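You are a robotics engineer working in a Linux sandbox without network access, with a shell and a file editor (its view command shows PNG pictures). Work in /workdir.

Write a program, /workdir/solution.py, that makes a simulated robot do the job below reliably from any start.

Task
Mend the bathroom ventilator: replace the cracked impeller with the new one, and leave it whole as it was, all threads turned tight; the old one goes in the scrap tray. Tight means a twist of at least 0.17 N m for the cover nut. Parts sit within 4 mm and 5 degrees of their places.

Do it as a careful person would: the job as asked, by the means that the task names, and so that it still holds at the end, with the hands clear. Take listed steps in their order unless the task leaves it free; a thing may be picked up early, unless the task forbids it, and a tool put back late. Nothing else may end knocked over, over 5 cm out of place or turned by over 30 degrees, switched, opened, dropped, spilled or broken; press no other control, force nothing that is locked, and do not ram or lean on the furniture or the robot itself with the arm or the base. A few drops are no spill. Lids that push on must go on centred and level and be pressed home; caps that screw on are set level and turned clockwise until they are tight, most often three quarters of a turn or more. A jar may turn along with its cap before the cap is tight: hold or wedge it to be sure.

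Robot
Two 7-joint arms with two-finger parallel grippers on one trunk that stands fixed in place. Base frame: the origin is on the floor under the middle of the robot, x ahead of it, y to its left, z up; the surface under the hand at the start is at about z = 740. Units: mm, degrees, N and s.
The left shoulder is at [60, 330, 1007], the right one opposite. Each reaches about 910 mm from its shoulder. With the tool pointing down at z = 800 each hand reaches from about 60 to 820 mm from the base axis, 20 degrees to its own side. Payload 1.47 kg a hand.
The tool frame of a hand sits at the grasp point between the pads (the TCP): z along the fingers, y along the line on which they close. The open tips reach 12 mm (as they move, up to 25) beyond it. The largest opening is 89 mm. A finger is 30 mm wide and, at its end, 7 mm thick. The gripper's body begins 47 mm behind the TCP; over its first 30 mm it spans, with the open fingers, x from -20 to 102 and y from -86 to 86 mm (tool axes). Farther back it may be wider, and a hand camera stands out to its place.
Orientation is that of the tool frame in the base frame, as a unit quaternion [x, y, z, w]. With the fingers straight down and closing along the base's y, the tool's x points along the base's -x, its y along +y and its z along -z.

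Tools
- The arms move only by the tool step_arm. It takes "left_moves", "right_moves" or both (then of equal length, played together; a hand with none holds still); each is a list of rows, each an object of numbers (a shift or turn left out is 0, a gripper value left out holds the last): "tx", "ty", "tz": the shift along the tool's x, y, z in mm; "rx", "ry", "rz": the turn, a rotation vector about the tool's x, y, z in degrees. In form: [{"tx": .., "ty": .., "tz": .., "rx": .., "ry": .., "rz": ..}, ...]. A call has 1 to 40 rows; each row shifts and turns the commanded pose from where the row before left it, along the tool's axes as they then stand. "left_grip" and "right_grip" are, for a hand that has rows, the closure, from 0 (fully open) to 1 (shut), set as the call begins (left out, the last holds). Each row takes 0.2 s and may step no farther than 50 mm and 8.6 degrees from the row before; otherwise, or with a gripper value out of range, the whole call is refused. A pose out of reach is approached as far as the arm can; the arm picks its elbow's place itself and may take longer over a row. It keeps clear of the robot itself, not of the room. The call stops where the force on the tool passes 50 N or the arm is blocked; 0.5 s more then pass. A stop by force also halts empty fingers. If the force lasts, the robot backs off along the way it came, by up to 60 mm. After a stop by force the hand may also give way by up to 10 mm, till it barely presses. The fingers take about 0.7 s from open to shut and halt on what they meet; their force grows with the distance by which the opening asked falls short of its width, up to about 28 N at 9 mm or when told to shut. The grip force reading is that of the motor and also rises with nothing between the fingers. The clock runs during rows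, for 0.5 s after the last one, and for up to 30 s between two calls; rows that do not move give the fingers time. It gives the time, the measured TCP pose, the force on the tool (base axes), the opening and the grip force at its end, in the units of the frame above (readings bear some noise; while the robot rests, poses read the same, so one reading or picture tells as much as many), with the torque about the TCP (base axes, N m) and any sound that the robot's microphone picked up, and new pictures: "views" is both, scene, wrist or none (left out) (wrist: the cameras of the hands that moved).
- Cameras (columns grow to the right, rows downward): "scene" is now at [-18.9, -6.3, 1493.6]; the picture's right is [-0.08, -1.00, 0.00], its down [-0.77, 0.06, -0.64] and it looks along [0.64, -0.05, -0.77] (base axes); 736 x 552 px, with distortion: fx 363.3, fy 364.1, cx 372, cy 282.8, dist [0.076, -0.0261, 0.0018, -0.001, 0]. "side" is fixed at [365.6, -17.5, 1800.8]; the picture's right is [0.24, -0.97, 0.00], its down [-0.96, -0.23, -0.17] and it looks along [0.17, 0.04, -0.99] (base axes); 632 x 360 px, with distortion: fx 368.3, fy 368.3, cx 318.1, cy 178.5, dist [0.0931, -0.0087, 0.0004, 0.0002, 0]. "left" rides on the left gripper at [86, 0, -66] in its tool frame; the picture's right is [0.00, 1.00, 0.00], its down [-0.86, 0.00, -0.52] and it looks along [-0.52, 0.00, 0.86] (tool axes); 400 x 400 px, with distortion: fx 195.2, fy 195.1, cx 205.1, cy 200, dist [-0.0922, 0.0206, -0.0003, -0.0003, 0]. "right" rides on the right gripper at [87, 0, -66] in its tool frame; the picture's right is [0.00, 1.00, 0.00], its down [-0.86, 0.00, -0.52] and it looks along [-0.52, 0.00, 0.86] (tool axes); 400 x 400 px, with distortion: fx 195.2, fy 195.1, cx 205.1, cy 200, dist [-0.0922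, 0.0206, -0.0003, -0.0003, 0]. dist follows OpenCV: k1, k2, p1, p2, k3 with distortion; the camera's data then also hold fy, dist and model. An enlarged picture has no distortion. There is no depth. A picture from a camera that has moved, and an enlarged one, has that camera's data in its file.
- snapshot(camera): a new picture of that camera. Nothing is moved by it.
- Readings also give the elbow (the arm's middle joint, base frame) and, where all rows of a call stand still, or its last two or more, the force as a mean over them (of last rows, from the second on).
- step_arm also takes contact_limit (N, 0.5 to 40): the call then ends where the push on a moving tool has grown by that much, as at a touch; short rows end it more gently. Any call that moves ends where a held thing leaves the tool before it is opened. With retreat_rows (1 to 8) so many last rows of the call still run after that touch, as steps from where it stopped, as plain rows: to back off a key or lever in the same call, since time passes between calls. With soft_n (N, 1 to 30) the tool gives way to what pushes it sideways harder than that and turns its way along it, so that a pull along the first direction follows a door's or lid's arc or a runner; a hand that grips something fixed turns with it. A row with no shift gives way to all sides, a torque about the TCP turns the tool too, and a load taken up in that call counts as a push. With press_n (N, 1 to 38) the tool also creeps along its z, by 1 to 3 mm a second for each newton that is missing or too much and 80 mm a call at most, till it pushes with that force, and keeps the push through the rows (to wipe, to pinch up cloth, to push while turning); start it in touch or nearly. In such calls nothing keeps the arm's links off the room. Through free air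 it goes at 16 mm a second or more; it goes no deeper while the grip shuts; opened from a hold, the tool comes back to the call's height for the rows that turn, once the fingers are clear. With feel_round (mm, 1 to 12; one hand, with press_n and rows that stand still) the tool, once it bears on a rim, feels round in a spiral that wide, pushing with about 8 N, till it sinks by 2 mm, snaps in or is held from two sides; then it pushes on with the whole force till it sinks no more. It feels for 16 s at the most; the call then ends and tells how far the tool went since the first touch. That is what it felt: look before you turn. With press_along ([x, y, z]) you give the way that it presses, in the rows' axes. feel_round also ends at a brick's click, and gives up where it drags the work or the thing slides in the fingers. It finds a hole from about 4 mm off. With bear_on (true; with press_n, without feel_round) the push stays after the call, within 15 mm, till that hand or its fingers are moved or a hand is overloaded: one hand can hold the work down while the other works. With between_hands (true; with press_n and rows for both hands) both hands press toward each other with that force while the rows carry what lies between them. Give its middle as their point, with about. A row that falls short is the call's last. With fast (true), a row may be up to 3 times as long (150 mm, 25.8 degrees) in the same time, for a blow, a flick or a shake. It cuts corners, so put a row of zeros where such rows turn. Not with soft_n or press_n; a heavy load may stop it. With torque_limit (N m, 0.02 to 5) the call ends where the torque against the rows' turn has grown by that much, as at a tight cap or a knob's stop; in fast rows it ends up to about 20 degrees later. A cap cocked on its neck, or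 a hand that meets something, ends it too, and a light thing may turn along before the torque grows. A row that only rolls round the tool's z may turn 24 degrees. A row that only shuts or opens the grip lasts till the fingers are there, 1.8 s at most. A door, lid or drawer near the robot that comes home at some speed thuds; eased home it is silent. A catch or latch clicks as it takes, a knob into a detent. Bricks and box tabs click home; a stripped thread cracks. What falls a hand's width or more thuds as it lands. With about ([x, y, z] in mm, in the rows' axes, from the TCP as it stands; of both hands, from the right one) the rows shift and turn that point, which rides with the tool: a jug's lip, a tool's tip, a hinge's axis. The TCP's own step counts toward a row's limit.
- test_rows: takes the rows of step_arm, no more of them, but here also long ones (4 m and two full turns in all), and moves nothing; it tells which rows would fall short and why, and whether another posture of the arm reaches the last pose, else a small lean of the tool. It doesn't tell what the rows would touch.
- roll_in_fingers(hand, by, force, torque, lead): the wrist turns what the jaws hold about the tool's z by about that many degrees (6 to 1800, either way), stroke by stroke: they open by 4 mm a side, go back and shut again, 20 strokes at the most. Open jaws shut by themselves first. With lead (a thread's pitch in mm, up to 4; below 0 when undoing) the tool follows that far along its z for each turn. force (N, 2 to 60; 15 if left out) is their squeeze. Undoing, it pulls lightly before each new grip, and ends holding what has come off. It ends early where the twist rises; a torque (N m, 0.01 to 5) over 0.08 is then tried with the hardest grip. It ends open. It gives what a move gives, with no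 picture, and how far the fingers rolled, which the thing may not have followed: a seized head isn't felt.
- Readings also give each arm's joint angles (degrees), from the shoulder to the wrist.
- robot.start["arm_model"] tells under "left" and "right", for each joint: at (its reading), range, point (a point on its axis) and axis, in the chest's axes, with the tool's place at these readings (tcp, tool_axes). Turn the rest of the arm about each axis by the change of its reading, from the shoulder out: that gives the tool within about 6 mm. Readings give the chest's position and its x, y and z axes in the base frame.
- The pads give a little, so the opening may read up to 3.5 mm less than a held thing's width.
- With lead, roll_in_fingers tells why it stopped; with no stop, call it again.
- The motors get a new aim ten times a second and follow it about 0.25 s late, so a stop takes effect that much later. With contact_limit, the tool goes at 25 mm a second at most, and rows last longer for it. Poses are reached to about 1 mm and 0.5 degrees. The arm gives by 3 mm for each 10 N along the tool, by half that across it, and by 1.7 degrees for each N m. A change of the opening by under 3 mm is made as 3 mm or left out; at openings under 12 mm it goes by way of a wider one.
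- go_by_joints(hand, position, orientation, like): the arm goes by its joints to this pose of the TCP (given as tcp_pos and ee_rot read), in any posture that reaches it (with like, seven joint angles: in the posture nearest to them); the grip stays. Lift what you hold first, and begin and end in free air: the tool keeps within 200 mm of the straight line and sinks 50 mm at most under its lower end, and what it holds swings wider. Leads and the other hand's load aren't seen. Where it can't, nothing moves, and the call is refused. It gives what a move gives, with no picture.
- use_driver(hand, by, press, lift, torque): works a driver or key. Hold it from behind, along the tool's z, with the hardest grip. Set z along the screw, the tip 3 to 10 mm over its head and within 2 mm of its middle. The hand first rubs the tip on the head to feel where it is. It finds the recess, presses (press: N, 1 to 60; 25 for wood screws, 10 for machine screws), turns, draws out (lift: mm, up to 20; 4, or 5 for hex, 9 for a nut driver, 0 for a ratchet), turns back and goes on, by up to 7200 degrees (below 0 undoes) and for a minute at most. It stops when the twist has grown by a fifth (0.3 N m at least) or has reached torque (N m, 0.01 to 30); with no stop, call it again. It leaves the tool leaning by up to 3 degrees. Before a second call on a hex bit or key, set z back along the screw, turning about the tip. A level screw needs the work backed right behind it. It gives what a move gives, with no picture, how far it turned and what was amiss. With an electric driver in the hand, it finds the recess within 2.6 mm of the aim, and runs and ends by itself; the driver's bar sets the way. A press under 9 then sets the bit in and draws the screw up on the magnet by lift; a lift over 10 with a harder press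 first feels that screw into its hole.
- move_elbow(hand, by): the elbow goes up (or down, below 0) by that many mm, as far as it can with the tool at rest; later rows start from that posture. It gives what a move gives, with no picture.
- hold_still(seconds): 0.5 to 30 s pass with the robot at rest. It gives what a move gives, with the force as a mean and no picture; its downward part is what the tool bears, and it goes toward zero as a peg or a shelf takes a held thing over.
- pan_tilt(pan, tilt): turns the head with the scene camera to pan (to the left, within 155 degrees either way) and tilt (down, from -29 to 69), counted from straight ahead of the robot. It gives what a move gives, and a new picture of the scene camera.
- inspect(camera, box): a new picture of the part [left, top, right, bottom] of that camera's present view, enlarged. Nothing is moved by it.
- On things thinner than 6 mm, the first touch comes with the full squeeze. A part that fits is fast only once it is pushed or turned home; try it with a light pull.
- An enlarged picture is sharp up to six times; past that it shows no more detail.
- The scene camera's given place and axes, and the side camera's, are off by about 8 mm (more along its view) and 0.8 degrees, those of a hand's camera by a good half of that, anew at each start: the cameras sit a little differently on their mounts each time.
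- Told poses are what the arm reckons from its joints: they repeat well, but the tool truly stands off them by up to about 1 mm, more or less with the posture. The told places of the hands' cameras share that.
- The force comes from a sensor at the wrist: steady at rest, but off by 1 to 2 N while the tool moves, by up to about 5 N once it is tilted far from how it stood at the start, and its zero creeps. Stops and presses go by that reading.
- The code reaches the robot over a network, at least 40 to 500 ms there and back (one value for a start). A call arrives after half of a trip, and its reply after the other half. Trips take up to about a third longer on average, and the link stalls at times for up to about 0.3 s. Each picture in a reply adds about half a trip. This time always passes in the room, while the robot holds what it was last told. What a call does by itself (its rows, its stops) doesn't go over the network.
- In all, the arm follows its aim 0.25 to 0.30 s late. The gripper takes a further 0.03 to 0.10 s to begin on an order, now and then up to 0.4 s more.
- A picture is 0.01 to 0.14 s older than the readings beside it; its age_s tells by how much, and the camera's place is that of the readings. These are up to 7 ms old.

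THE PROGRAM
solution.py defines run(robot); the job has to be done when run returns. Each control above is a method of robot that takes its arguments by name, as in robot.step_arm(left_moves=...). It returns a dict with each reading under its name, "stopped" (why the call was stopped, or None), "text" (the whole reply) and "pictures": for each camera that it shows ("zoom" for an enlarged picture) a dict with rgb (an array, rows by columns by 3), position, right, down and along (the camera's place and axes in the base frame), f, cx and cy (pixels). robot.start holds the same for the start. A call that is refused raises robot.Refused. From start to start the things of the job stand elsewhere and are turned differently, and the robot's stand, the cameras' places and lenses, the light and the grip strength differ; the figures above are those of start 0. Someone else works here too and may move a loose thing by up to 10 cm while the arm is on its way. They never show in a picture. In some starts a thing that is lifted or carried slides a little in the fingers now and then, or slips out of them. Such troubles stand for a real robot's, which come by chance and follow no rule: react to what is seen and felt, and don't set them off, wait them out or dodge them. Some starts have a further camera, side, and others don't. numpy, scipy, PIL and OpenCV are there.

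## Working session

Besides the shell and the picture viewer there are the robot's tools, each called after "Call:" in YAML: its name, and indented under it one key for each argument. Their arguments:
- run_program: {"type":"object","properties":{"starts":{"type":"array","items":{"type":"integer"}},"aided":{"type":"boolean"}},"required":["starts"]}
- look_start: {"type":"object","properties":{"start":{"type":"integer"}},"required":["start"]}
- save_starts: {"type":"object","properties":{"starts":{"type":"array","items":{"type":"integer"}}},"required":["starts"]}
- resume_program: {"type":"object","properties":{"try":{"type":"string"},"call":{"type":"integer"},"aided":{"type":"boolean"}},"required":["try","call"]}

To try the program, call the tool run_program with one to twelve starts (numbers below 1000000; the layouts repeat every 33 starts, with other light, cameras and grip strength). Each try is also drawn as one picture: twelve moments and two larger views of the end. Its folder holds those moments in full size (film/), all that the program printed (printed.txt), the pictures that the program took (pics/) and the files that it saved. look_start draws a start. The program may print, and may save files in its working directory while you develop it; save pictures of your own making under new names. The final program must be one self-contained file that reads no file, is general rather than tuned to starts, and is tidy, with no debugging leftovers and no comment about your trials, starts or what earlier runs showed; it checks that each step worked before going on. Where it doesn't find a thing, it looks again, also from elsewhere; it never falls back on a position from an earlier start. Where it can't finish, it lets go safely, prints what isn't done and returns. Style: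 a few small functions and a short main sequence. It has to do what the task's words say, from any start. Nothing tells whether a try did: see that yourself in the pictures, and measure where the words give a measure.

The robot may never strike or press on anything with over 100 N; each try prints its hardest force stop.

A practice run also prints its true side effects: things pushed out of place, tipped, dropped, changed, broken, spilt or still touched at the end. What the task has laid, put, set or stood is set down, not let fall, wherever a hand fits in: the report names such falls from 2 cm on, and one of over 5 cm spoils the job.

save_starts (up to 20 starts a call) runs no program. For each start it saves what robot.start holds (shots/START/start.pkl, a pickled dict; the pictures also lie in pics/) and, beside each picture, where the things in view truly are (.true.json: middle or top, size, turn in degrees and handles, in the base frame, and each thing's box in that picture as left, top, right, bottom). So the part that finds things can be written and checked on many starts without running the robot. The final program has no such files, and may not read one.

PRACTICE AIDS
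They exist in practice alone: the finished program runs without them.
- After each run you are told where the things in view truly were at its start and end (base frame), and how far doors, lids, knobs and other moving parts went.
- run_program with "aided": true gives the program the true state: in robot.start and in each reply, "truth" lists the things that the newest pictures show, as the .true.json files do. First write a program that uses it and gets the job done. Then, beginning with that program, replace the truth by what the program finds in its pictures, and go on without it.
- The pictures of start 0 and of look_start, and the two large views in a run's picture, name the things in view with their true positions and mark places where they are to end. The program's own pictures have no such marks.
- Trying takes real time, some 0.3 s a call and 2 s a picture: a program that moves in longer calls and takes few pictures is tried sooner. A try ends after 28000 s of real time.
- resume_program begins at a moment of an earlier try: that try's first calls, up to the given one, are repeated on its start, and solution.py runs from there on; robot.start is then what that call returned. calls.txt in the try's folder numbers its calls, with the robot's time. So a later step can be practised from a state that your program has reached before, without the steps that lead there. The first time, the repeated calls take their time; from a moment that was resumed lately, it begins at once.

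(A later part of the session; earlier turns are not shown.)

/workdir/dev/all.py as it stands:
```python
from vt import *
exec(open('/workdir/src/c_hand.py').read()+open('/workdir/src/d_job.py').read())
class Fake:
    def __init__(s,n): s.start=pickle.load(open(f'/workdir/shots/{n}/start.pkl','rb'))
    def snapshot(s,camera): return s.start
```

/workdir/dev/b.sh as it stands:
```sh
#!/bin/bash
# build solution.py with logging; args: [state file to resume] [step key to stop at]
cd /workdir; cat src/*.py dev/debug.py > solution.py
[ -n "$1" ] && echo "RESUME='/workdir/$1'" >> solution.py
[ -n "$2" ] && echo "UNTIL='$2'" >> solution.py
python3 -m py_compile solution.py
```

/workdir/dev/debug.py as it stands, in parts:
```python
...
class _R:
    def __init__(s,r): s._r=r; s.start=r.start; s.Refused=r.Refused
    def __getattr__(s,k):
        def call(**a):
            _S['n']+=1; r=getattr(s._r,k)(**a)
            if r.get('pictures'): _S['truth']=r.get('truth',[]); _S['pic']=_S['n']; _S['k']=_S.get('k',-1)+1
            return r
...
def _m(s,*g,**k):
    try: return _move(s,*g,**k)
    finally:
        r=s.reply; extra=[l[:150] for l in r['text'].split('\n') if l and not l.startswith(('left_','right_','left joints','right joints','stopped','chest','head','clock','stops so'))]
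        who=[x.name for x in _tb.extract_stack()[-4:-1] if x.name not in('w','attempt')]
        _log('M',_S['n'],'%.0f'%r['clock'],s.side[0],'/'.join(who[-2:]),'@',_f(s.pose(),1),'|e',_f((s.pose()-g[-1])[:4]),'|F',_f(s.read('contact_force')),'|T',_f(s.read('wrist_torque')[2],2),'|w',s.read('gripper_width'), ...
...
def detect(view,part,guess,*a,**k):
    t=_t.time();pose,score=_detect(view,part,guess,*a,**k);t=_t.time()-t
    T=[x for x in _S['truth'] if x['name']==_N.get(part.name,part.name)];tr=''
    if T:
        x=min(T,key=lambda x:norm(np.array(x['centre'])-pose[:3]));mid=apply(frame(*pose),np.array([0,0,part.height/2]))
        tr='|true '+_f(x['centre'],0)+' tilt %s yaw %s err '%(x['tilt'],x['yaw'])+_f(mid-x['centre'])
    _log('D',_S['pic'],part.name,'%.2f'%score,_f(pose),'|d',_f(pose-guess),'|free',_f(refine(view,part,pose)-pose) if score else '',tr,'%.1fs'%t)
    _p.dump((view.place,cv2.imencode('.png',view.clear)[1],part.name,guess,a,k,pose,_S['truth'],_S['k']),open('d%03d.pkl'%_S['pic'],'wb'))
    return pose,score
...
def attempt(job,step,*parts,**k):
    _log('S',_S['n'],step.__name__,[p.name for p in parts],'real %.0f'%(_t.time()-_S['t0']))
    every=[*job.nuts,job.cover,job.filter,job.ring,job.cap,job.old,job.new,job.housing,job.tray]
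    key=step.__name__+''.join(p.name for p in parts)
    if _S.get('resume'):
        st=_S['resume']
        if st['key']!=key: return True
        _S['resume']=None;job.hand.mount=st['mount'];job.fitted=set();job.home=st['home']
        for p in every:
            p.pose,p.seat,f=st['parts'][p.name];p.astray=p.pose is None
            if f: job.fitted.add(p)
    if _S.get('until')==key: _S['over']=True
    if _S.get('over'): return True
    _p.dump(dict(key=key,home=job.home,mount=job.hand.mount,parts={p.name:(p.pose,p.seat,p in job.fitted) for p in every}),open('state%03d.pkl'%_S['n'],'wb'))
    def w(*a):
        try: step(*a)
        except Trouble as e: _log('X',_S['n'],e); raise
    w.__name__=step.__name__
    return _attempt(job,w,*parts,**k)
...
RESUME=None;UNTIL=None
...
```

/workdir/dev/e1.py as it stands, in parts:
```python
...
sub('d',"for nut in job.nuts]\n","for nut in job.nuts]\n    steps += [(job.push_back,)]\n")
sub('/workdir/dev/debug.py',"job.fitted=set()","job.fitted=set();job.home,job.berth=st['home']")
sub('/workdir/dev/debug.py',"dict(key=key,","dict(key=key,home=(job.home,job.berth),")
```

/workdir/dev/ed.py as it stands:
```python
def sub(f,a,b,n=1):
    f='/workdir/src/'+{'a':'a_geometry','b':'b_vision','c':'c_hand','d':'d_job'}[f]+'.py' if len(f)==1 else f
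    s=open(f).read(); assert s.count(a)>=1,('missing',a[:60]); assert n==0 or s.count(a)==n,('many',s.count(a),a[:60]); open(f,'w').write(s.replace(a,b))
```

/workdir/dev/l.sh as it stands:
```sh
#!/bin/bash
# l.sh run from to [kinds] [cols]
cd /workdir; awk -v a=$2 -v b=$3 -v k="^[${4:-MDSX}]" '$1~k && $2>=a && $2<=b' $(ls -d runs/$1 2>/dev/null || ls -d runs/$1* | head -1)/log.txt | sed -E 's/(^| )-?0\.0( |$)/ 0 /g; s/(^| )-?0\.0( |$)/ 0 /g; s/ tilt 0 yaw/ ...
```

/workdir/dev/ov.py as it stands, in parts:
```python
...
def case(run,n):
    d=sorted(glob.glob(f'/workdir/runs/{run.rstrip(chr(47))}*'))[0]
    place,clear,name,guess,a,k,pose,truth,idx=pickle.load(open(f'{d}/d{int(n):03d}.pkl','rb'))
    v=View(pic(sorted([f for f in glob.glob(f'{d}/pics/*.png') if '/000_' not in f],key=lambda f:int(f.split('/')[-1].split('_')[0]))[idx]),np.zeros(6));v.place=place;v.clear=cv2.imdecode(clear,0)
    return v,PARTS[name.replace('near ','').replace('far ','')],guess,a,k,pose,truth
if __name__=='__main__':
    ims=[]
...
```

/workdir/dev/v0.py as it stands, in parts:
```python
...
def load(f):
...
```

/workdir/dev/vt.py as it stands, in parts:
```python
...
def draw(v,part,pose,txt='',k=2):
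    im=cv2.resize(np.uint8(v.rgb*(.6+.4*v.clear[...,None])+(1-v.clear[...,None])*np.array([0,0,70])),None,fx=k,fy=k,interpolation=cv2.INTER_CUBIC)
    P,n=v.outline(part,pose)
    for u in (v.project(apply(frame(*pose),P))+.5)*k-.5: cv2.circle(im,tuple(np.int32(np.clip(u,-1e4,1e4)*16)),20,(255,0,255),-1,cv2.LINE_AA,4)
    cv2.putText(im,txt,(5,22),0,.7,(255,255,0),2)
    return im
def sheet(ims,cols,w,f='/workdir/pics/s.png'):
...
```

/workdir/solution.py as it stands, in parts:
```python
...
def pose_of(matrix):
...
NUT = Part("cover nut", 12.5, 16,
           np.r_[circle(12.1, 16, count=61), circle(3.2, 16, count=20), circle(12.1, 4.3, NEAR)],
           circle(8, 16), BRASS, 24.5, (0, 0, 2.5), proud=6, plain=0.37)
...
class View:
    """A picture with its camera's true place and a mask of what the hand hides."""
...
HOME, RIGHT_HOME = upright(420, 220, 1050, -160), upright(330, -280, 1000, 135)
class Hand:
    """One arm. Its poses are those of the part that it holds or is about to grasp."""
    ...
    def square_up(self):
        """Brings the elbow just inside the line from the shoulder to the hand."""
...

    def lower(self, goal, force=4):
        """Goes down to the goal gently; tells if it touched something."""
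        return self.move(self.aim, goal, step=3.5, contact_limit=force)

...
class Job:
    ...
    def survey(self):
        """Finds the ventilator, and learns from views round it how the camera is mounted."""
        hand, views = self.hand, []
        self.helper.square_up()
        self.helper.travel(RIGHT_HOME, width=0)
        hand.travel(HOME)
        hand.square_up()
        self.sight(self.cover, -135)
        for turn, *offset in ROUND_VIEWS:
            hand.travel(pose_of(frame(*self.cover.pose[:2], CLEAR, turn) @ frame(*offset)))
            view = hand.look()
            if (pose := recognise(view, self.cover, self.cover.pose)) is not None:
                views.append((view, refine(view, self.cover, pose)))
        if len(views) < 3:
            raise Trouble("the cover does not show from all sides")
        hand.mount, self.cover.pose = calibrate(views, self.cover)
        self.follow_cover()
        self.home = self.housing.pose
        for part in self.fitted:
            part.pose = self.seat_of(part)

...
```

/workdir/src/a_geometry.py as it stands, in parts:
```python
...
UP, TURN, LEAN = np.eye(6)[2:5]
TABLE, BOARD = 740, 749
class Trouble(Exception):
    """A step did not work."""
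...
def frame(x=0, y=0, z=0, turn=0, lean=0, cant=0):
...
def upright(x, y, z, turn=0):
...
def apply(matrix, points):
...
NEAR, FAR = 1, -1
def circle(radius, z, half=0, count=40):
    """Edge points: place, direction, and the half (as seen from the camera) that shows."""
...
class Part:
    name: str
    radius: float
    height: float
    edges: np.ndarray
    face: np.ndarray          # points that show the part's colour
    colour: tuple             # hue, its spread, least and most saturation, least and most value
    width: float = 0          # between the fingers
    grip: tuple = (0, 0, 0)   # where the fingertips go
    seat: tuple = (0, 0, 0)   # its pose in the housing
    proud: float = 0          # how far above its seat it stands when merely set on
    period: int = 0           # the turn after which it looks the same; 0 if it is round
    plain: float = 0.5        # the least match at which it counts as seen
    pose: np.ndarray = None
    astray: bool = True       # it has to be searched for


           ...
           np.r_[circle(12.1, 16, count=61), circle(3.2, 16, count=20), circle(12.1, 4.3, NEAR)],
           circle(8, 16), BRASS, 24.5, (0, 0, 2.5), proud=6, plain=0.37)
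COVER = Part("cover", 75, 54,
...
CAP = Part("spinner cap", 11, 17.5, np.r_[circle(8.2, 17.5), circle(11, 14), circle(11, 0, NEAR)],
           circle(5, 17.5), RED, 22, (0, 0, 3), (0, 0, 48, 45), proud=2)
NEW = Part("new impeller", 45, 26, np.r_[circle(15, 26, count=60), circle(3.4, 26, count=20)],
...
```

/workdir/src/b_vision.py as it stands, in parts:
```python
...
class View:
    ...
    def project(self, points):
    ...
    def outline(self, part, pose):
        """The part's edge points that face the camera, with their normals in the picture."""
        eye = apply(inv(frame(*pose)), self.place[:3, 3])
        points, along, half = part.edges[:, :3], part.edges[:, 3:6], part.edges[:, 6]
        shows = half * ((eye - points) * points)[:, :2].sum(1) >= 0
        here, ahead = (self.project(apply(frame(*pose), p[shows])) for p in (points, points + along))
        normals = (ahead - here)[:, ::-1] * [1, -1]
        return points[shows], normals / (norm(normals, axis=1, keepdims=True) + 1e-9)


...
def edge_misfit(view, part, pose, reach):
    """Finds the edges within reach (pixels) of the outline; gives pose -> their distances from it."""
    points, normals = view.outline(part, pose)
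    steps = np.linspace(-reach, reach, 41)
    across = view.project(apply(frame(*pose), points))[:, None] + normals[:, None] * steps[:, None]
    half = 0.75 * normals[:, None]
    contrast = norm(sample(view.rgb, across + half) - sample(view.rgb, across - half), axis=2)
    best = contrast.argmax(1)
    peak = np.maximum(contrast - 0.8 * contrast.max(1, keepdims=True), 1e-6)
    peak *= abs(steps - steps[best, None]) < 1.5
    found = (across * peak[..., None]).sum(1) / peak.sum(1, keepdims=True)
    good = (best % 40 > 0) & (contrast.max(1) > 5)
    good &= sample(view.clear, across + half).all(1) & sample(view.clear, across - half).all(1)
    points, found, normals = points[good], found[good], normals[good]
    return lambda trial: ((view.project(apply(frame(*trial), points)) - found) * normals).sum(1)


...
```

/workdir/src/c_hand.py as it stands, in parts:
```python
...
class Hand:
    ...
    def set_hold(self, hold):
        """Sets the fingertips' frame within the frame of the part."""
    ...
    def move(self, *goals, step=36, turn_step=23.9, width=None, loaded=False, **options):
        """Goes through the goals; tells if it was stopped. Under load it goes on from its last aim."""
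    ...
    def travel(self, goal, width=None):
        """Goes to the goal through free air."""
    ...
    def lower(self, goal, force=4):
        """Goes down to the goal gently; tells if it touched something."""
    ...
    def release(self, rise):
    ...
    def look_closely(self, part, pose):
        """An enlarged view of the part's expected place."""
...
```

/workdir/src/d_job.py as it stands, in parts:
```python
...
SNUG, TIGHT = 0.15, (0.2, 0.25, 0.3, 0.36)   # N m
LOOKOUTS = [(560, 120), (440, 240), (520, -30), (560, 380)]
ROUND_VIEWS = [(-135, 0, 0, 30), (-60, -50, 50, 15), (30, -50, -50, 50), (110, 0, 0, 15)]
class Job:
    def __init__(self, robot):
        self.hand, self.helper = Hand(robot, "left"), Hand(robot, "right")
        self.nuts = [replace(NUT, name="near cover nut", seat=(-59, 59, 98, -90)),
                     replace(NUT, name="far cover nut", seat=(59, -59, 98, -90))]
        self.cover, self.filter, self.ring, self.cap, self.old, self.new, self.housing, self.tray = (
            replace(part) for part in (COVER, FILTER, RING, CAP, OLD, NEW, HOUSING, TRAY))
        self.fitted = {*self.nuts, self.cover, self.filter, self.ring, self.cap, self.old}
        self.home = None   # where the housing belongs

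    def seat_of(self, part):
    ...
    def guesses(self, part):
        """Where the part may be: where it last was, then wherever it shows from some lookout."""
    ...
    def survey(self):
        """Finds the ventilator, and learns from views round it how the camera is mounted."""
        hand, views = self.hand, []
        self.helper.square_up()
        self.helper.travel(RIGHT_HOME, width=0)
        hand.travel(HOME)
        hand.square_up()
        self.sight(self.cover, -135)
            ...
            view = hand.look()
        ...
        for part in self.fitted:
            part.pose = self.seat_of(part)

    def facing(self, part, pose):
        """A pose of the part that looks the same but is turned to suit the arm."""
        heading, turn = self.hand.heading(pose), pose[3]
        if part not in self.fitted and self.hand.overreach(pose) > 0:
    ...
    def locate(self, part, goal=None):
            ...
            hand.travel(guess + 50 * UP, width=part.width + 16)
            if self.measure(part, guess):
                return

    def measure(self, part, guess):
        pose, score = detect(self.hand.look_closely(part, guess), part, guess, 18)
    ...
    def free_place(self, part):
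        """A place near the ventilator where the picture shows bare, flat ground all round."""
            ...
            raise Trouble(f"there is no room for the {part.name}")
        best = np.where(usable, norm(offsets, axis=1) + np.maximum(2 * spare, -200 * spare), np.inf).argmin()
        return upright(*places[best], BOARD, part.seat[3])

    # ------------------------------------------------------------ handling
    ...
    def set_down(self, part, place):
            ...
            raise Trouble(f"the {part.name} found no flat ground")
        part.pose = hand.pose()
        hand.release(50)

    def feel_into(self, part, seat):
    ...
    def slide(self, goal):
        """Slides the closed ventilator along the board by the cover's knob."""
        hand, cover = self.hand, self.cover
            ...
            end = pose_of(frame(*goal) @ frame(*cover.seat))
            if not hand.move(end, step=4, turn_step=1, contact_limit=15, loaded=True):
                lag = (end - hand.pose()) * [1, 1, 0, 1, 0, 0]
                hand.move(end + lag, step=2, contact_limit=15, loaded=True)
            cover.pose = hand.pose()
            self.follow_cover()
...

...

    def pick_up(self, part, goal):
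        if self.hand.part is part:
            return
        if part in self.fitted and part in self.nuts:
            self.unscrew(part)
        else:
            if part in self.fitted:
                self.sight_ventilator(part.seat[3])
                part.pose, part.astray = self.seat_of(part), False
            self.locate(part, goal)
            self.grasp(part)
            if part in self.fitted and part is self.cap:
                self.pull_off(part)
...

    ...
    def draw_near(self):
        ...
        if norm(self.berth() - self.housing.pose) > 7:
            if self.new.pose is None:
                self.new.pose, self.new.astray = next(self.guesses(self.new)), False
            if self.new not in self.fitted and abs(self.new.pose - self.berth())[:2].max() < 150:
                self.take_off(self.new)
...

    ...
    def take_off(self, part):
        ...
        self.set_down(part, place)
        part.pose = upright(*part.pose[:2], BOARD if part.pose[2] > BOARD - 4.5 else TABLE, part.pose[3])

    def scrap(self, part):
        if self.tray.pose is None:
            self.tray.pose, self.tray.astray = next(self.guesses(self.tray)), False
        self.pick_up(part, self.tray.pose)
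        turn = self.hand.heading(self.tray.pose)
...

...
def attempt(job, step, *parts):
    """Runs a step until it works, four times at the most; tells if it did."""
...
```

View /workdir/pics/s.png

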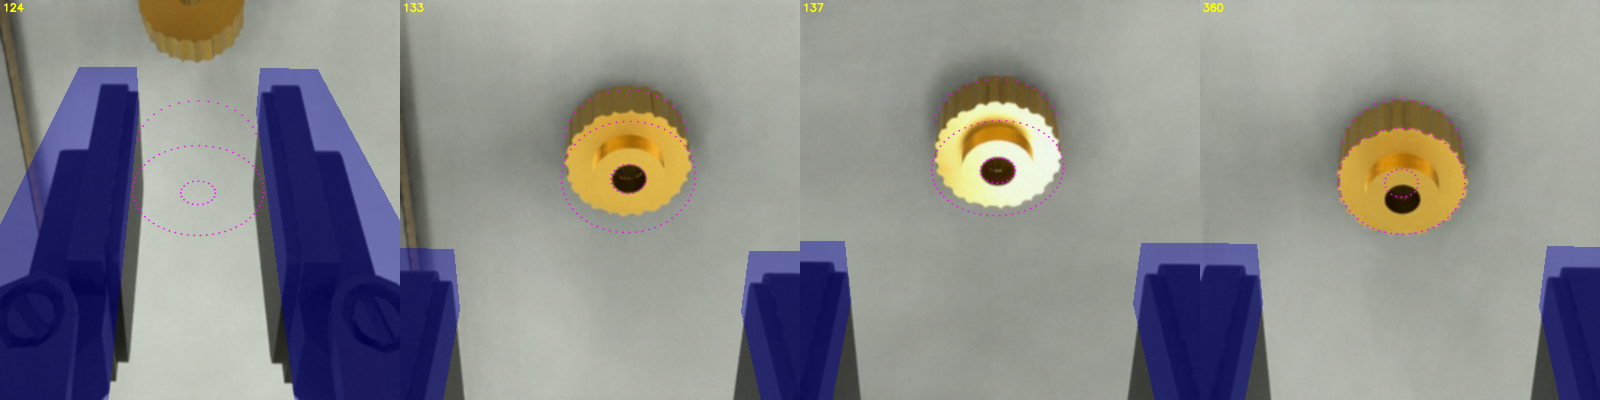

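```bash
cd /workdir/dev && python3 - <<'E'
from ed import *
sub('a','''    pose: np.ndarray = None
    astray: bool = True       # it has to be searched for
''','''    underside: np.ndarray = None   # the edges that show from below, if it is apt to tumble
    pose: np.ndarray = None
    astray: bool = True       # it has to be searched for
    tipped: int = 0           # quarter turns from upright

    def tip(self, quarters):
        if self.underside is not None:
            self.tipped, self.period = quarters, 360 * (quarters % 2)

    def middle(self):
        return self.radius if self.tipped % 2 else self.height / 2

    def body(self, pose):
        """The frame of its edges when it stands or lies at the pose."""
        tumble = frame(z=self.middle(), lean=90 * self.tipped) @ frame(z=-self.height / 2)
        return frame(*pose) @ tumble
''')
sub('a','''proud=6, plain=0.37)''','''proud=6, plain=0.37,
           underside=np.r_[circle(12.1, 5, count=61), circle(7, 0), circle(7, 5, NEAR),
                           circle(3.2, 0, count=20), circle(12.1, 16, NEAR)])''')
sub('a','''(0, 0, 48, 45), proud=2)''','''(0, 0, 48, 45), proud=2,
           underside=np.r_[circle(11, 0), circle(3.2, 0, count=20), circle(11, 14, NEAR)])''')
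sub('b','''        eye = apply(inv(frame(*pose)), self.place[:3, 3])
        points, along, half = part.edges[:, :3], part.edges[:, 3:6], part.edges[:, 6]
''','''        body = part.body(pose)
        eye = apply(inv(body), self.place[:3, 3])
        edges = part.underside if part.tipped and eye[2] < part.height else part.edges
        points, along, half = edges[:, :3], edges[:, 3:6], edges[:, 6]
''')
sub('b','self.project(apply(frame(*pose), p[shows]))','self.project(apply(body, p[shows]))')
sub('b','apply(frame(*pose), ','apply(part.body(pose), ',0)
sub('b','apply(frame(*trial), ','apply(part.body(trial), ')
sub('d','''        self.home = None ''','''        self.parts = [*self.fitted, self.new, self.housing, self.tray]
        self.home = None ''')
sub('d','''            part.pose = self.seat_of(part)

    def facing''','''            part.pose = self.seat_of(part)
        for part in (self.new, self.tray):
            part.pose, part.astray = next(self.guesses(part)), False

    def facing''')
sub('d','''            if self.new.pose is None:
                self.new.pose, self.new.astray = next(self.guesses(self.new)), False
''','')
sub('d','''        if self.tray.pose is None:
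            self.tray.pose, self.tray.astray = next(self.guesses(self.tray)), False
''','')
sub('d','''            if self.measure(part, guess):
                return

''','''            if part.astray and part not in self.fitted:
                guess = self.how_it_lies(part, guess)
                hand.travel(guess + 50 * UP)
            if self.measure(part, guess):
                return

    def how_it_lies(self, part, guess):
        """Finds which way up and how high a strayed part lies; gives a better guess."""
        view, results = self.hand.look_closely(part, guess), []
        for quarters in range(1 if part.underside is None else 3):
            part.tip(quarters)
            results += [(*detect(view, part, guess + z * UP, 18, 180 if part.tipped else 6), quarters)
                        for z in (-9, 0, 9)]
        pose, _, quarters = max(results, key=lambda result: result[1])
        part.tip(quarters)
        return upright(*pose[:4])

''')
sub('d','''        best = np.where(usable, norm(offsets, axis=1) + np.maximum(2 * spare, -200 * spare), np.inf).argmin()
        return upright(*places[best], BOARD, part.seat[3])
''','''        cost = norm(offsets, axis=1) + np.maximum(2 * spare, -200 * spare)
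        for other in set(self.parts) - {part} if part.tipped else ():
            gap = (abs(places - other.pose[:2]) - SWING_ROOM).max(1) - other.radius
            cost += 50 * np.maximum(-gap, 0)
        best = np.where(usable, cost, np.inf).argmin()
        return upright(*places[best], BOARD, -90 if part.tipped else part.seat[3])
''')
sub('d','''LOOKOUTS =''','''SWING_ROOM = (60, 150)   # what the hand needs round a part that it tips over
LOOKOUTS =''')
sub('d','''        part.pose = hand.pose()
        hand.release(50)
''','''        x, y, z, turn = hand.pose()[:4]
        part.pose, part.astray = upright(x, y, place[2] if z > BOARD - 4.5 else TABLE, turn), False
        hand.release(50)

    def stand_up(self, part):
        """Sets a tumbled part down and tips it upright, by a quarter turn for each new grip."""
        hand = self.hand
        self.set_down(part, self.free_place(part))
        hand.set_hold(frame(7.5, 0, -2.5))
        above, part.astray = part.pose + 22 * UP, True
        while part.tipped and not hand.move(above + 50 * LEAN, contact_limit=10):
            hand.lower(part.pose + part.middle() * UP + 50 * LEAN)
            hand.move(hand.aim, width=0)
            hand.move(above + 50 * LEAN, above - 30 * LEAN, contact_limit=10)
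            hand.lower(hand.aim - 14 * UP, 3)
            hand.move(hand.aim, width=part.width + 14, loaded=True)
            part.tip(part.tipped - 1)
        hand.move(hand.aim + 25 * UP, part.pose + 70 * UP)
''')
sub('d','''        part.pose = upright(*part.pose[:2], BOARD if part.pose[2] > BOARD - 4.5 else TABLE, part.pose[3])
''','')
sub('d','''    def pick_up(self, part, goal):
        if self.hand.part is part:
            return
        if part in''','''    def pick_up(self, part, goal):
        """Gets the part into the hand, the right way up."""
        for _ in range(3):
            if self.hand.part is not part:
                self.take(part, goal)
            if not part.tipped:
                return
            self.stand_up(part)
        raise Trouble(f"the {part.name} does not stay upright")

    def take(self, part, goal):
        if part in''')
sub('d','''        """Slides the closed ventilator along the board by the cover's knob."""''','''        """Slides the closed ventilator by the cover's knob, with its weight taken off."""''')
sub('d','''            if not hand.move(end, step=4, turn_step=1, contact_limit=15, loaded=True):
                lag = (end - hand.pose()) * [1, 1, 0, 1, 0, 0]
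                hand.move(end + lag, step=2, contact_limit=15, loaded=True)
''','''            hand.move(hand.aim + 6 * UP, step=2, loaded=True)
            hand.move(end + 6 * UP, step=4, turn_step=1, contact_limit=15, loaded=True)
            hand.move(hand.aim + (end - hand.aim) * UP, step=2, loaded=True)
''')
# dev helpers
sub('vt.py',"apply(frame(*pose),P)","apply(part.body(pose),P)")
sub('debug.py',"mid=apply(frame(*pose),","mid=apply(part.body(pose),")
sub('debug.py',"part.name,'%.2f'%score","part.name+'*'*part.tipped,'%.2f'%score")
E
cat > t12.py <<'E'
from ov import *
def lies(v,part,guess):
    R=[]
    for q in range(3):
        p=replace(part);p.tip(q)
        R.append(max([(*detect(v,p,upright(*guess[:4])+z*UP,18,180 if q else 6),p) for z in (-9,0,9)],key=lambda r:r[1]))
    return R
if __name__=='__main__':
  ims=[]
  for n in sys.argv[2:]:
    v,part,guess,a,k,pose,truth=case(sys.argv[1],n);t=time.time();R=lies(v,part,guess);b=max(R,key=lambda r:r[1])
    T=[x for x in truth if x['name']==part.name];x=min(T,key=lambda x:norm(np.array(x['centre'])-b[0][:3])) if T else {}
    print(n,np.array([r[1] for r in R]),b[0],x.get('centre'),x.get('tilt'),'%.1fs'%(time.time()-t));ims.append(draw(v,b[2],b[0],n))
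  sheet(ims,min(len(ims),6),260)
E
python3 t12.py 021_start16 133 137 360 367 371 378 342 358
```

```text
133 [0.52 0.3  0.64] [453.51 109.61 740.   -89.84  -0.    -0.  ] [453.0, 109.0, 748.0] 180 5.2s
137 [0.48 0.31 0.64] [453.48 108.88 740.   -19.84   0.     0.  ] [453.0, 109.0, 748.0] 180 4.5s
360 [0.52 0.25 0.66] [449.   173.46 740.   -90.11  -0.     0.  ] [449.0, 172.0, 748.0] 180 6.7s
367 [0.5  0.29 0.65] [449.03 172.62 741.06 -90.11   0.27   0.65] [449.0, 172.0, 748.0] 180 4.2s
371 [0.47 0.4  0.64] [448.98 172.99 740.   -20.11  -0.    -0.  ] [449.0, 172.0, 748.0] 180 7.1s
378 [0.56 0.38 0.67] [449.12 172.72 740.23 -20.11  -0.44  -0.44] [449.0, 172.0, 748.0] 180 5.7s
342 [0.72 0.35 0.3 ] [631.46 341.62 748.97 -90.32  -1.08   0.73] [632.0, 340.0, 757.0] 0 7.8s
358 [0.61 0.33 0.33] [589.05 214.36 853.   -89.32   0.     0.  ] [589.0, 213.0, 861.0] 0 8.3s
```

```bash
cd /workdir; dev/l.sh 021_start9 0 999 S | tr '\n' ';'; ls runs/021_start9/state*; cat > dev/exp_tip.py <<'E'

def run(robot):
    _S['resume']=_p.load(open(RESUME,'rb'));_S['n']=int(RESUME[-7:-4]);_S['resume']['key']='prep'
    job=Job(_R(robot))
    def prep(): job.tray.pose=upright(555,-300,749,-90)
    def topple(part):
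        job.take(part,part.pose);part.tip(N[0]);job.stand_up(part)
    attempt(job,prep);N=[0]
    for part,n in ((job.nuts[1],2),(job.cap,1)):
        N[0]=n
        attempt(job,topple,part);attempt(job,job.take_off,part)
E
```

```text
S 0 survey [] real 0;S 16 draw_near [] real 49;S 48 take_off ['near cover nut'] real 130;S 90 take_off ['far cover nut'] real 321;S 135 take_off ['cover'] real 525;S 152 take_off ['dust filter'] real 562;S 169 take_off ['inlet ring'] real 594;S 186 take_off ['spinner cap'] real 629;S 210 scrap ['cracked impeller'] real 698;S 232 put_on ['new impeller'] real 743;S 248 put_on ['spinner cap'] real 780;S 265 press_home ['spinner cap'] real 820;S 272 put_on ['inlet ring'] real 835;S 290 put_on ['dust filter'] real 874;S 306 put_on ['cover'] real 906;S 322 put_on ['near cover nut'] real 939;S 340 put_on ['far cover nut'] real 984;S 358 tighten ['near cover nut'] real 1027;S 391 tighten ['far cover nut'] real 1162;S 429 push_back [] real 1317;S 538 stand_clear [] real 1545;runs/021_start9/state000.pkl
runs/021_start9/state016.pkl
runs/021_start9/state048.pkl
runs/021_start9/state090.pkl
runs/021_start9/state135.pkl
runs/021_start9/state152.pkl
runs/021_start9/state169.pkl
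runs/021_start9/state186.pkl
runs/021_start9/state210.pkl
runs/021_start9/state232.pkl
runs/021_start9/state248.pkl
runs/021_start9/state265.pkl
runs/021_start9/state272.pkl
runs/021_start9/state290.pkl
runs/021_start9/state306.pkl
runs/021_start9/state322.pkl
runs/021_start9/state340.pkl
runs/021_start9/state358.pkl
runs/021_start9/state391.pkl
runs/021_start9/state429.pkl
runs/021_start9/state538.pkl
```

```bash
cd /workdir/dev; python3 - <<'E'
from ed import *
sub('debug.py',"s.start=r.start;","s.start=r.start if 'left' in r.start.get('pictures',{}) else {**r.start,'pictures':r.snapshot(camera='left')['pictures']};")
sub('debug.py',"job.home=st['home']","job.home=st['home'][0] if type(st['home'])==tuple else st['home']")
sub('a','circle(3.2, 16, count=20), circle(12.1, 4.3','circle(3.2, 16), circle(12.1, 4.3')
sub('a','circle(3.2, 0, count=20), circle(12.1, 16','circle(3.2, 0), circle(12.1, 16')
# store the picture itself with each logged detection
sub('debug.py',"_S['truth'],_S['k']),open","_S['truth'],(cv2.imencode('.png',_S['p']['rgb'])[1],{k:v for k,v in _S['p'].items() if k!='rgb'})),open")
sub('debug.py',"_S['k']=_S.get('k',-1)+1","_S['p']=list(r['pictures'].values())[0]")
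sub('ov.py',"v=View(pic(sorted","v=View({**idx[1],'rgb':cv2.imdecode(idx[0],1)} if type(idx)==tuple else pic(sorted")
E
cd ..; dev/b.sh runs/021_start9/state210.pkl; cat dev/exp_tip.py >> solution.py; sed -n 208,212p runs/021_start9/calls.txt
```

```text
208 470.8 s step_arm
209 472.1 s step_arm
210 473.5 s step_arm
211 480.2 s step_arm
212 480.5 s snapshot
```

Call:
resume_program:
  try: "021_start9"
  call: 210
  aided: true

```text
start 9: the program ran to its end; ended at 658 s after 77 calls; force stops 0; side effects: none; picture: runs/022_start9/film.png
truly, at the start (base frame, mm): new impeller middle [471.0, 81.0, 762.0], turned -64.0 degrees; inlet ring middle [645.0, 40.0, 814.0], turned -90.0 degrees; dust filter middle [645.0, 40.0, 829.0], turned -90.0 degrees; louvred cover middle [645.0, 40.0, 836.0], turned -90.0 degrees; cover nut middle [586.0, 99.0, 855.0], turned -90.0 degrees; cover nut middle [704.0, -19.0, 855.0], turned -90.0 degrees; scrap top [555.0, -300.0, 753.0], turned -90.0 degrees; scrap tray middle [555.0, -300.0, 762.0], turned -90.0 degrees; letter box lock of flat 7 middle [412.0, -560.0, 990.0], turned to 0.0 degrees (shut 0.0, open 90.0); letter box door of flat 7 middle [512.0, -546.0, 1007.0], turned to 0.0 degrees (shut 0.0, open 88.0); letter flap of flat 7 middle [512.0, -546.0, 1040.0], turned to -0.0 degrees (shut 0.0, open 80.0); letter box lock of flat 5 middle [412.0, -560.0, 1115.0], turned to 0.0 degrees (shut 0.0, open 90.0); letter box door of flat 5 middle [512.0, -546.0, 1132.0], turned to 0.0 degrees (shut 0.0, open 88.0); letter box door of flat 8 middle [242.0, -546.0, 1007.0], turned to 0.0 degrees (shut 0.0, open 88.0); letter flap of flat 8 middle [242.0, -546.0, 1040.0], turned to -0.0 degrees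 (shut 0.0, open 80.0); letter flap of flat 5 middle [512.0, -546.0, 1165.0], turned to -0.0 degrees (shut 0.0, open 80.0)
truly, at the end (base frame, mm): new impeller middle [688.0, 246.0, 762.0], turned 160.0 degrees; inlet ring middle [356.0, 231.0, 749.0], turned -90.0 degrees; dust filter middle [554.0, 332.0, 759.0], turned -90.0 degrees; louvred cover middle [346.0, 59.0, 767.0], turned -90.0 degrees; spinner cap middle [628.0, 535.0, 748.0], turned 148.0 degrees; cover nut middle [594.0, 244.0, 757.0], turned -7.0 degrees; cover nut middle [700.0, 515.0, 748.0], turned 8.0 degrees; cracked impeller middle [607.0, 60.0, 784.0], turned -89.0 degrees; scrap top [555.0, -300.0, 753.0], turned -90.0 degrees; letter box door of flat 8 middle [242.0, -546.0, 1007.0], turned to 0.0 degrees (shut 0.0, open 88.0); letter flap of flat 8 middle [242.0, -546.0, 1040.0], turned to -0.0 degrees (shut 0.0, open 80.0); blue shorts middle [897.0, 434.0, 781.0], its own corners (two of the hem, then the upper outer ends) [[839.0, 454.0, 742.0], [850.0, 340.0, 741.0], [954.0, 334.0, 742.0], [975.0, 462.0, 758.0]], the middle of its top edge [911.0, 373.0, 741.0], 15% lying open; letter box lock of flat 7 middle [412.0, -560.0, 990.0], turned to 0.0 degrees (shut 0.0, open 90.0); letter box door of flat 6 middle [242.0, -546.0, 1132.0], turned to 0.0 degrees (shut 0.0, open 88.0); letter box lock of flat 5 middle [412.0, -560.0, 1115.0], turned to 0.0 degrees (shut 0.0, open 90.0); letter flap of flat 6 middle [242.0, -546.0, 1165.0], turned to -0.0 degrees (shut 0.0, open 80.0)
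truly, parts that move: letter box lock of flat 7 turns from 0 (shut) to 90 (open) degrees: 0 at the start, 0 to 0 on the way, 0 at the end; letter box door of flat 7 turns from 0 (shut) to 88 (open) degrees: 0 at the start, 0 to 0 on the way, 0 at the end; letter flap of flat 7 turns from 0 (shut) to 80 (open) degrees: -0 at the start, -0 to -0 on the way, -0 at the end; letter box lock of flat 5 turns from 0 (shut) to 90 (open) degrees: 0 at the start, 0 to 0 on the way, 0 at the end; letter box door of flat 5 turns from 0 (shut) to 88 (open) degrees: 0 at the start, 0 to 0 on the way, 0 at the end; letter box door of flat 8 turns from 0 (shut) to 88 (open) degrees: 0 at the start, 0 to 0 on the way, 0 at the end; letter flap of flat 8 turns from 0 (shut) to 80 (open) degrees: -0 at the start, -0 to -0 on the way, -0 at the end; letter flap of flat 5 turns from 0 (shut) to 80 (open) degrees: -0 at the start, -0 to -0 on the way, -0 at the end
```

```bash
cd /workdir; Q='s/xx//' dev/l.sh 022 216 999 MDSX 210 | grep -v -E "release|lift|check_hold" | grep -v -E "^D [0-9]+ [a-z *]+ -?0\.[0-3]" | sed -E 's/\|d [^|]*\|free [^|]*//; s/\|T [^|]*//; s/\|e [^|]*//'
```

```text
218l travel @ 397.2 209.6 1089.6 -174.5 0 -0.1 |F -0.1 0.2 0 |w 24.8 |q 35 -23 -12  
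220l travel @ 396.7 438.9 784.1 -90.0 0 0.2 |F 0.1 -0.1 -0.1 |w 24.8 |q 9 -6 -28  
223l lower @ 395.0 439.8 740.0 -90.0 -0.1 -0.4 |F 0.1 0.3 0.3 |w 24.8 |q 9 4 -27 r16 force   
226l stand_up @ 396.1 438.7 768.1 -90.3 40.3 -0.3 |F -0.3 0.3 0.4 |w 40.3 |q -4 20 -34 r6 arm was blocked; the commanded pose is no ['the left wrist leant on something, up to 40 N']
227l stand_up @ 395.0 440.2 810.9 -90.2 0 0.5 |F 0 0.1 0.2 |w 40.3 |q 6 -10 -24  
S 227 take_off ['far cover nut'] real 646
228l travel @ 398.5 209.6 1089.9 -174.6 0.1 -0.1 |F -0.2 0.1 0.2 |w 40.3 |q 34 -22 -11  
230l travel @ 394.6 420.3 978.6 -134.8 0.6 -0.1 |F 0.2 0.3 0.2 |w 40.3 |q 16 -28 -26  
D 231 far cover nut** 0.40 374.9 409.8 847.0 -90.0 0 0 |true 395 439 748 yaw 8.0 err -20.1 -29.2 107.0
D 231 far cover nut** 0.70 393.7 437.8 749.0 -90.0 0 0 |true 395 439 748 yaw 8.0 err -1.3 -1.2 9.0
D 231 far cover nut** 0.58 393.4 437.6 740.0 -90.0 0 0 |true 395 439 748 yaw 8.0 err -1.6 -1.4 0
232l travel @ 394.0 438.1 800.0 -89.8 -0.1 0.2 |F -0.2 -0.1 0.4 |w 40.3 |q 8 -9 -27  
D 233 far cover nut 0.72 394.9 440.1 740.0 -90.0 0 0 |true 395 439 748 yaw 8.0 err -0.1 1.1 0
D 233 far cover nut 0.73 394.6 440.1 740.1 -90.0 -0.4 -1.1 |true 395 439 748 yaw 8.0 err -0.3 1.1 0.1
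D 233 far cover nut 0.73 394.7 439.8 740.5 -90.0 0 -0.7 |true 395 439 748 yaw 8.0 err -0.2 0.8 0.5
D 233 far cover nut* 0.43 390.9 437.1 740.0 8.4 0 0 |true 395 439 748 yaw 8.0 err -4.1 -1.9 4.5
D 233 far cover nut* 0.46 398.2 432.5 749.0 -188.5 0 0 |true 395 439 748 yaw 8.0 err 3.2 -6.5 13.5
234l travel @ 394.6 440.7 790.1 -89.9 -0.1 -0.1 |F -0.3 0.1 0.2 |w 40.3 |q 8 -7 -27  
D 235 far cover nut 0.71 394.9 440.3 740.1 -90.0 0 0 |true 395 439 748 yaw 8.0 err -0.1 1.3 0.1
236l travel @ 395.1 439.9 769.9 -89.9 -0.1 -0.2 |F -0.1 0.1 0.6 |w 40.3 |q 9 -3 -27  
237l lower @ 394.9 440.0 740.3 -90.4 -0.1 0.2 |F -0.3 0.1 0.2 |w 40.3 |q 9 4 -27  
238l grasp @ 395.0 439.9 740.4 -89.9 -0.1 0.4 |F -0.2 -0.1 0.2 |w 24.8 |q 9 3 -27  
241l travel @ 700.7 515.4 784.7 -90.0 -0.1 0.1 |F 0.1 0.1 -0.3 |w 24.8 |q -3 50 -20  
D 242 far cover nut 0.66 700.3 515.6 784.7 -90.0 -0.1 0.1 |true 700 514 792 yaw 8.0 err 0.3 1.6 0.7
244l lower @ 699.8 516.0 740.3 -90.0 -0.1 0.1 |F -0.2 -0.3 0.7 |w 24.8 |q -4 54 -19 r16 force   
S 246 topple ['spinner cap'] real 727
247l travel @ 611.8 424.3 799.9 44.8 -0.2 -0.2 |F 0.2 0.3 0 |w 37.6 |q 28 35 -44  
D 248 spinner cap 0.87 612.3 424.8 749.0 44.9 0 0 |true 613 425 757 yaw -90.0 err -0.7 -0.2 0.7
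249l travel @ 612.3 424.9 778.7 44.8 -0.2 -0.2 |F 0.1 0.2 0.3 |w 37.6 |q 27 37 -42  
250l lower @ 611.9 424.0 748.4 45.2 0.1 0.2 |F -0.2 0.1 0.2 |w 37.3 |q 26 40 -40  
251l grasp @ 612.2 424.7 749.7 44.7 0 0.1 |F -0.3 0.4 0.4 |w 22.0 |q 26 40 -40  
254l travel @ 397.7 209.6 1090.4 -174.6 0.1 -0.3 |F 0.1 0 0.3 |w 22.0 |q 65 -28 -33  
256l travel @ 395.5 439.5 782.4 -90.2 0.2 0 |F -0.3 0 0.3 |w 22.0 |q 41 -9 -61  
D 257 spinner cap* 0.47 395.8 438.6 780.4 -91.2 0.7 0 |true 396 438 792 yaw 135.0 err -0.2 0.7 -0.6
259l lower @ 394.9 439.9 738.5 -89.8 0.2 0 |F -0.5 0.2 0.2 |w 22.0 |q 46 8 -61 r16 force   
262l stand_up @ 394.0 441.0 772.0 -90.3 33.5 -0.3 |F 0 0.3 0.4 |w 38.0 |q 80 -26 -114 r6 arm was blocked (forearm on something out ['the left forearm leant on something, up to 31 
263l stand_up @ 395.4 439.7 810.5 -89.8 -0.1 0.4 |F 0.1 0.3 0.2 |w 38.0 |q 32 -14 -51  
S 263 take_off ['spinner cap'] real 769
264l travel @ 399.4 210.0 1089.5 -174.8 0.2 -0.1 |F -0.2 0 0.5 |w 38.0 |q 60 -26 -30  
266l travel @ 393.5 419.6 979.3 -134.6 0.3 -0.2 |F 0.1 0 0.1 |w 38.0 |q 39 -37 -43  
268l travel @ 560.0 119.4 1061.6 -172.8 -0.3 0.3 |F 0.3 0 -0.1 |w 38.0 |q 58 17 -43  
270l travel @ 439.8 241.2 1060.4 -163.6 -0.1 -0.2 |F 0.4 0.8 0.6 |w 38.0 |q 61 -23 -38  
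D 271 spinner cap* 0.56 392.6 432.9 749.0 -100.8 0 0 |true 395 439 748 yaw 135.0 err -2.4 -6.1 12.0
D 271 spinner cap* 0.57 393.7 437.8 740.0 -102.8 0 0 |true 395 439 748 yaw 135.0 err -1.3 -1.2 3.0
272l travel @ 391.6 436.3 789.5 -102.5 0.3 -0.2 |F 0.1 0 0.2 |w 38.0 |q 42 -13 -62  
D 273 spinner cap 0.79 394.6 439.7 739.6 -102.8 0.1 0 |true 395 439 748 yaw 135.0 err -0.4 0.7 0.4
D 273 spinner cap 0.78 394.5 439.5 740.0 -102.8 0 0 |true 395 439 748 yaw 135.0 err -0.5 0.5 0.7
D 273 spinner cap 0.79 394.6 439.7 739.6 -102.8 0.1 0 |true 395 439 748 yaw 135.0 err -0.4 0.7 0.4
D 273 spinner cap* 0.43 396.6 439.6 731.0 -20.6 0 0 |true 395 439 748 yaw 135.0 err 1.6 0.6 -6.0
D 273 spinner cap* 0.44 395.1 435.3 740.0 -20.4 0 0 |true 395 439 748 yaw 135.0 err 0.1 -3.7 3.0
D 273 spinner cap* 0.43 393.5 431.1 749.0 -20.6 0 0 |true 395 439 748 yaw 135.0 err -1.5 -7.9 12.0
D 273 spinner cap** 0.70 394.6 439.7 736.1 -102.8 0.2 0 |true 395 439 748 yaw 135.0 err -0.4 0.7 -3.1
D 273 spinner cap** 0.70 394.6 439.7 736.1 -102.8 0.2 0 |true 395 439 748 yaw 135.0 err -0.4 0.7 -3.1
D 273 spinner cap** 0.70 394.6 439.7 736.1 -102.8 0.2 0 |true 395 439 748 yaw 135.0 err -0.4 0.7 -3.1
274l travel @ 394.8 439.5 789.8 -103.1 -0.1 -0.2 |F -0.1 0 0.3 |w 38.0 |q 42 -12 -62  
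D 275 spinner cap 0.78 394.7 439.6 739.6 -102.8 0 0 |true 395 439 748 yaw 135.0 err -0.3 0.6 0.4
276l travel @ 394.4 440.0 769.3 -102.3 0.1 0.2 |F -0.2 0 0.6 |w 38.0 |q 47 -7 -67  
277l lower @ 394.9 439.2 739.8 -103.0 0.1 0.2 |F -0.5 0.2 0.1 |w 38.0 |q 48 7 -63  
278l grasp @ 394.7 439.4 740.0 -103.1 -0.4 -0.3 |F -0.2 -0.3 0.7 |w 21.6 |q 48 8 -63  
281l travel @ 627.7 535.6 783.4 -90.4 -0.3 0 |F -0.1 -0.3 0.3 |w 21.6 |q 17 47 -48  
D 282 spinner cap 0.76 627.4 536.1 783.4 -90.4 -0.3 0 |true 628 534 792 yaw 147.0 err -0.6 2.1 0.2
284l lower @ 627.5 536.1 740.4 -89.9 0.2 -0.1 |F 0 -0.1 0.6 |w 21.6 |q 14 51 -44 r16 force   
```

View /workdir/runs/022_start9/film.png

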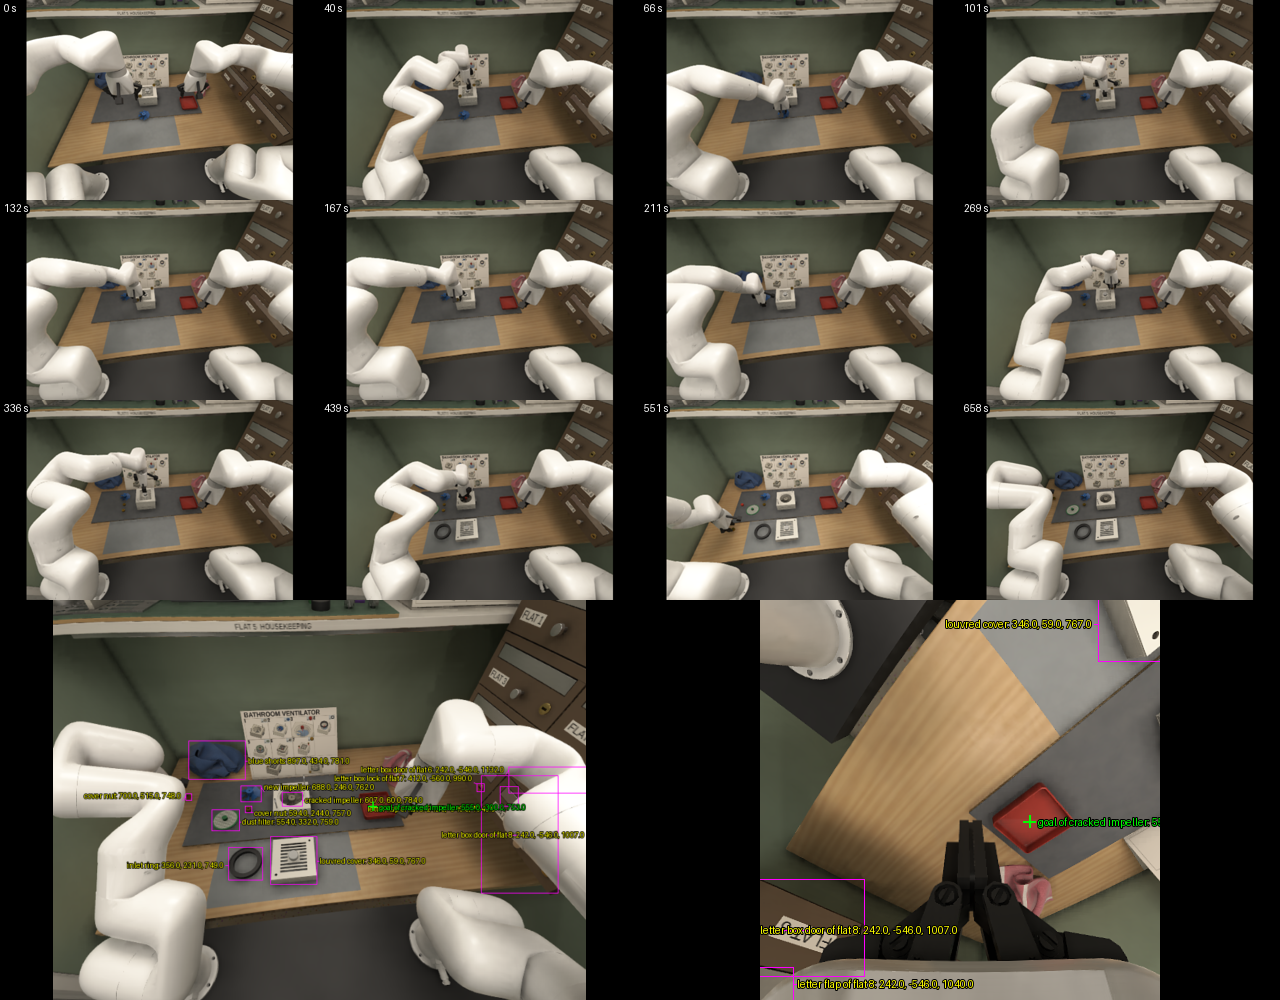

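```bash
cd /workdir/dev; python3 - <<'E'
from ed import *
sub('d','''        for other in set(self.parts) - {part} if part.tipped else ():
            gap = (abs(places - other.pose[:2]) - SWING_ROOM).max(1) - other.radius
            cost += 50 * np.maximum(-gap, 0)
''','''        for tall, swing in ((self.cover, (135, 245)), (self.housing, (165, 355))):
            gap = (abs(places - tall.pose[:2]) - swing).max(1)
            cost += 50 * part.tipped * np.maximum(-gap, 0)
''')
sub('d','''SWING_ROOM = (60, 150)   # what the hand needs round a part that it tips over
''','')
sub('d','-90 if part.tipped else','90 if part.tipped else')
sub('d','''np.maximum(2 * spare, -200 * spare)
''','''np.maximum(np.minimum(2 * spare, 60), -200 * spare)
''')
sub('d','50 * LEAN','55 * LEAN',3)
sub('d','30 * LEAN','25 * LEAN')
sub('d','''        self.set_down(part, self.free_place(part))
''','''        hand.go_home()
        self.set_down(part, self.free_place(part))
''')
sub('d','''> 55:
                hand.travel(HOME)
                hand.square_up()
''','''> 35:
                hand.go_home()
''')
sub('d','''        hand.travel(HOME)
        hand.square_up()
''','''        hand.go_home()
''')
sub('c','''    def lower(self''','''    def go_home(self):
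        self.travel(pose_of(frame(*HOME) @ inv(self.hold)))
        self.square_up()

    def lower(self''')
E
cat >> exp_tip.py <<'E'
_m2=Hand.move
def _m3(s,*g,**k):
    r=_m2(s,*g,**k)
    if abs(s.aim[4])>20 and k.get('width') is not None: s.robot.snapshot(camera='scene')
    return r
Hand.move=_m3
E
sed -i "s/not in('w','attempt')/not in('w','attempt','_m3')/" debug.py
cd ..; dev/b.sh runs/021_start9/state210.pkl; cat dev/exp_tip.py >> solution.py
```

```text
(no output)
```

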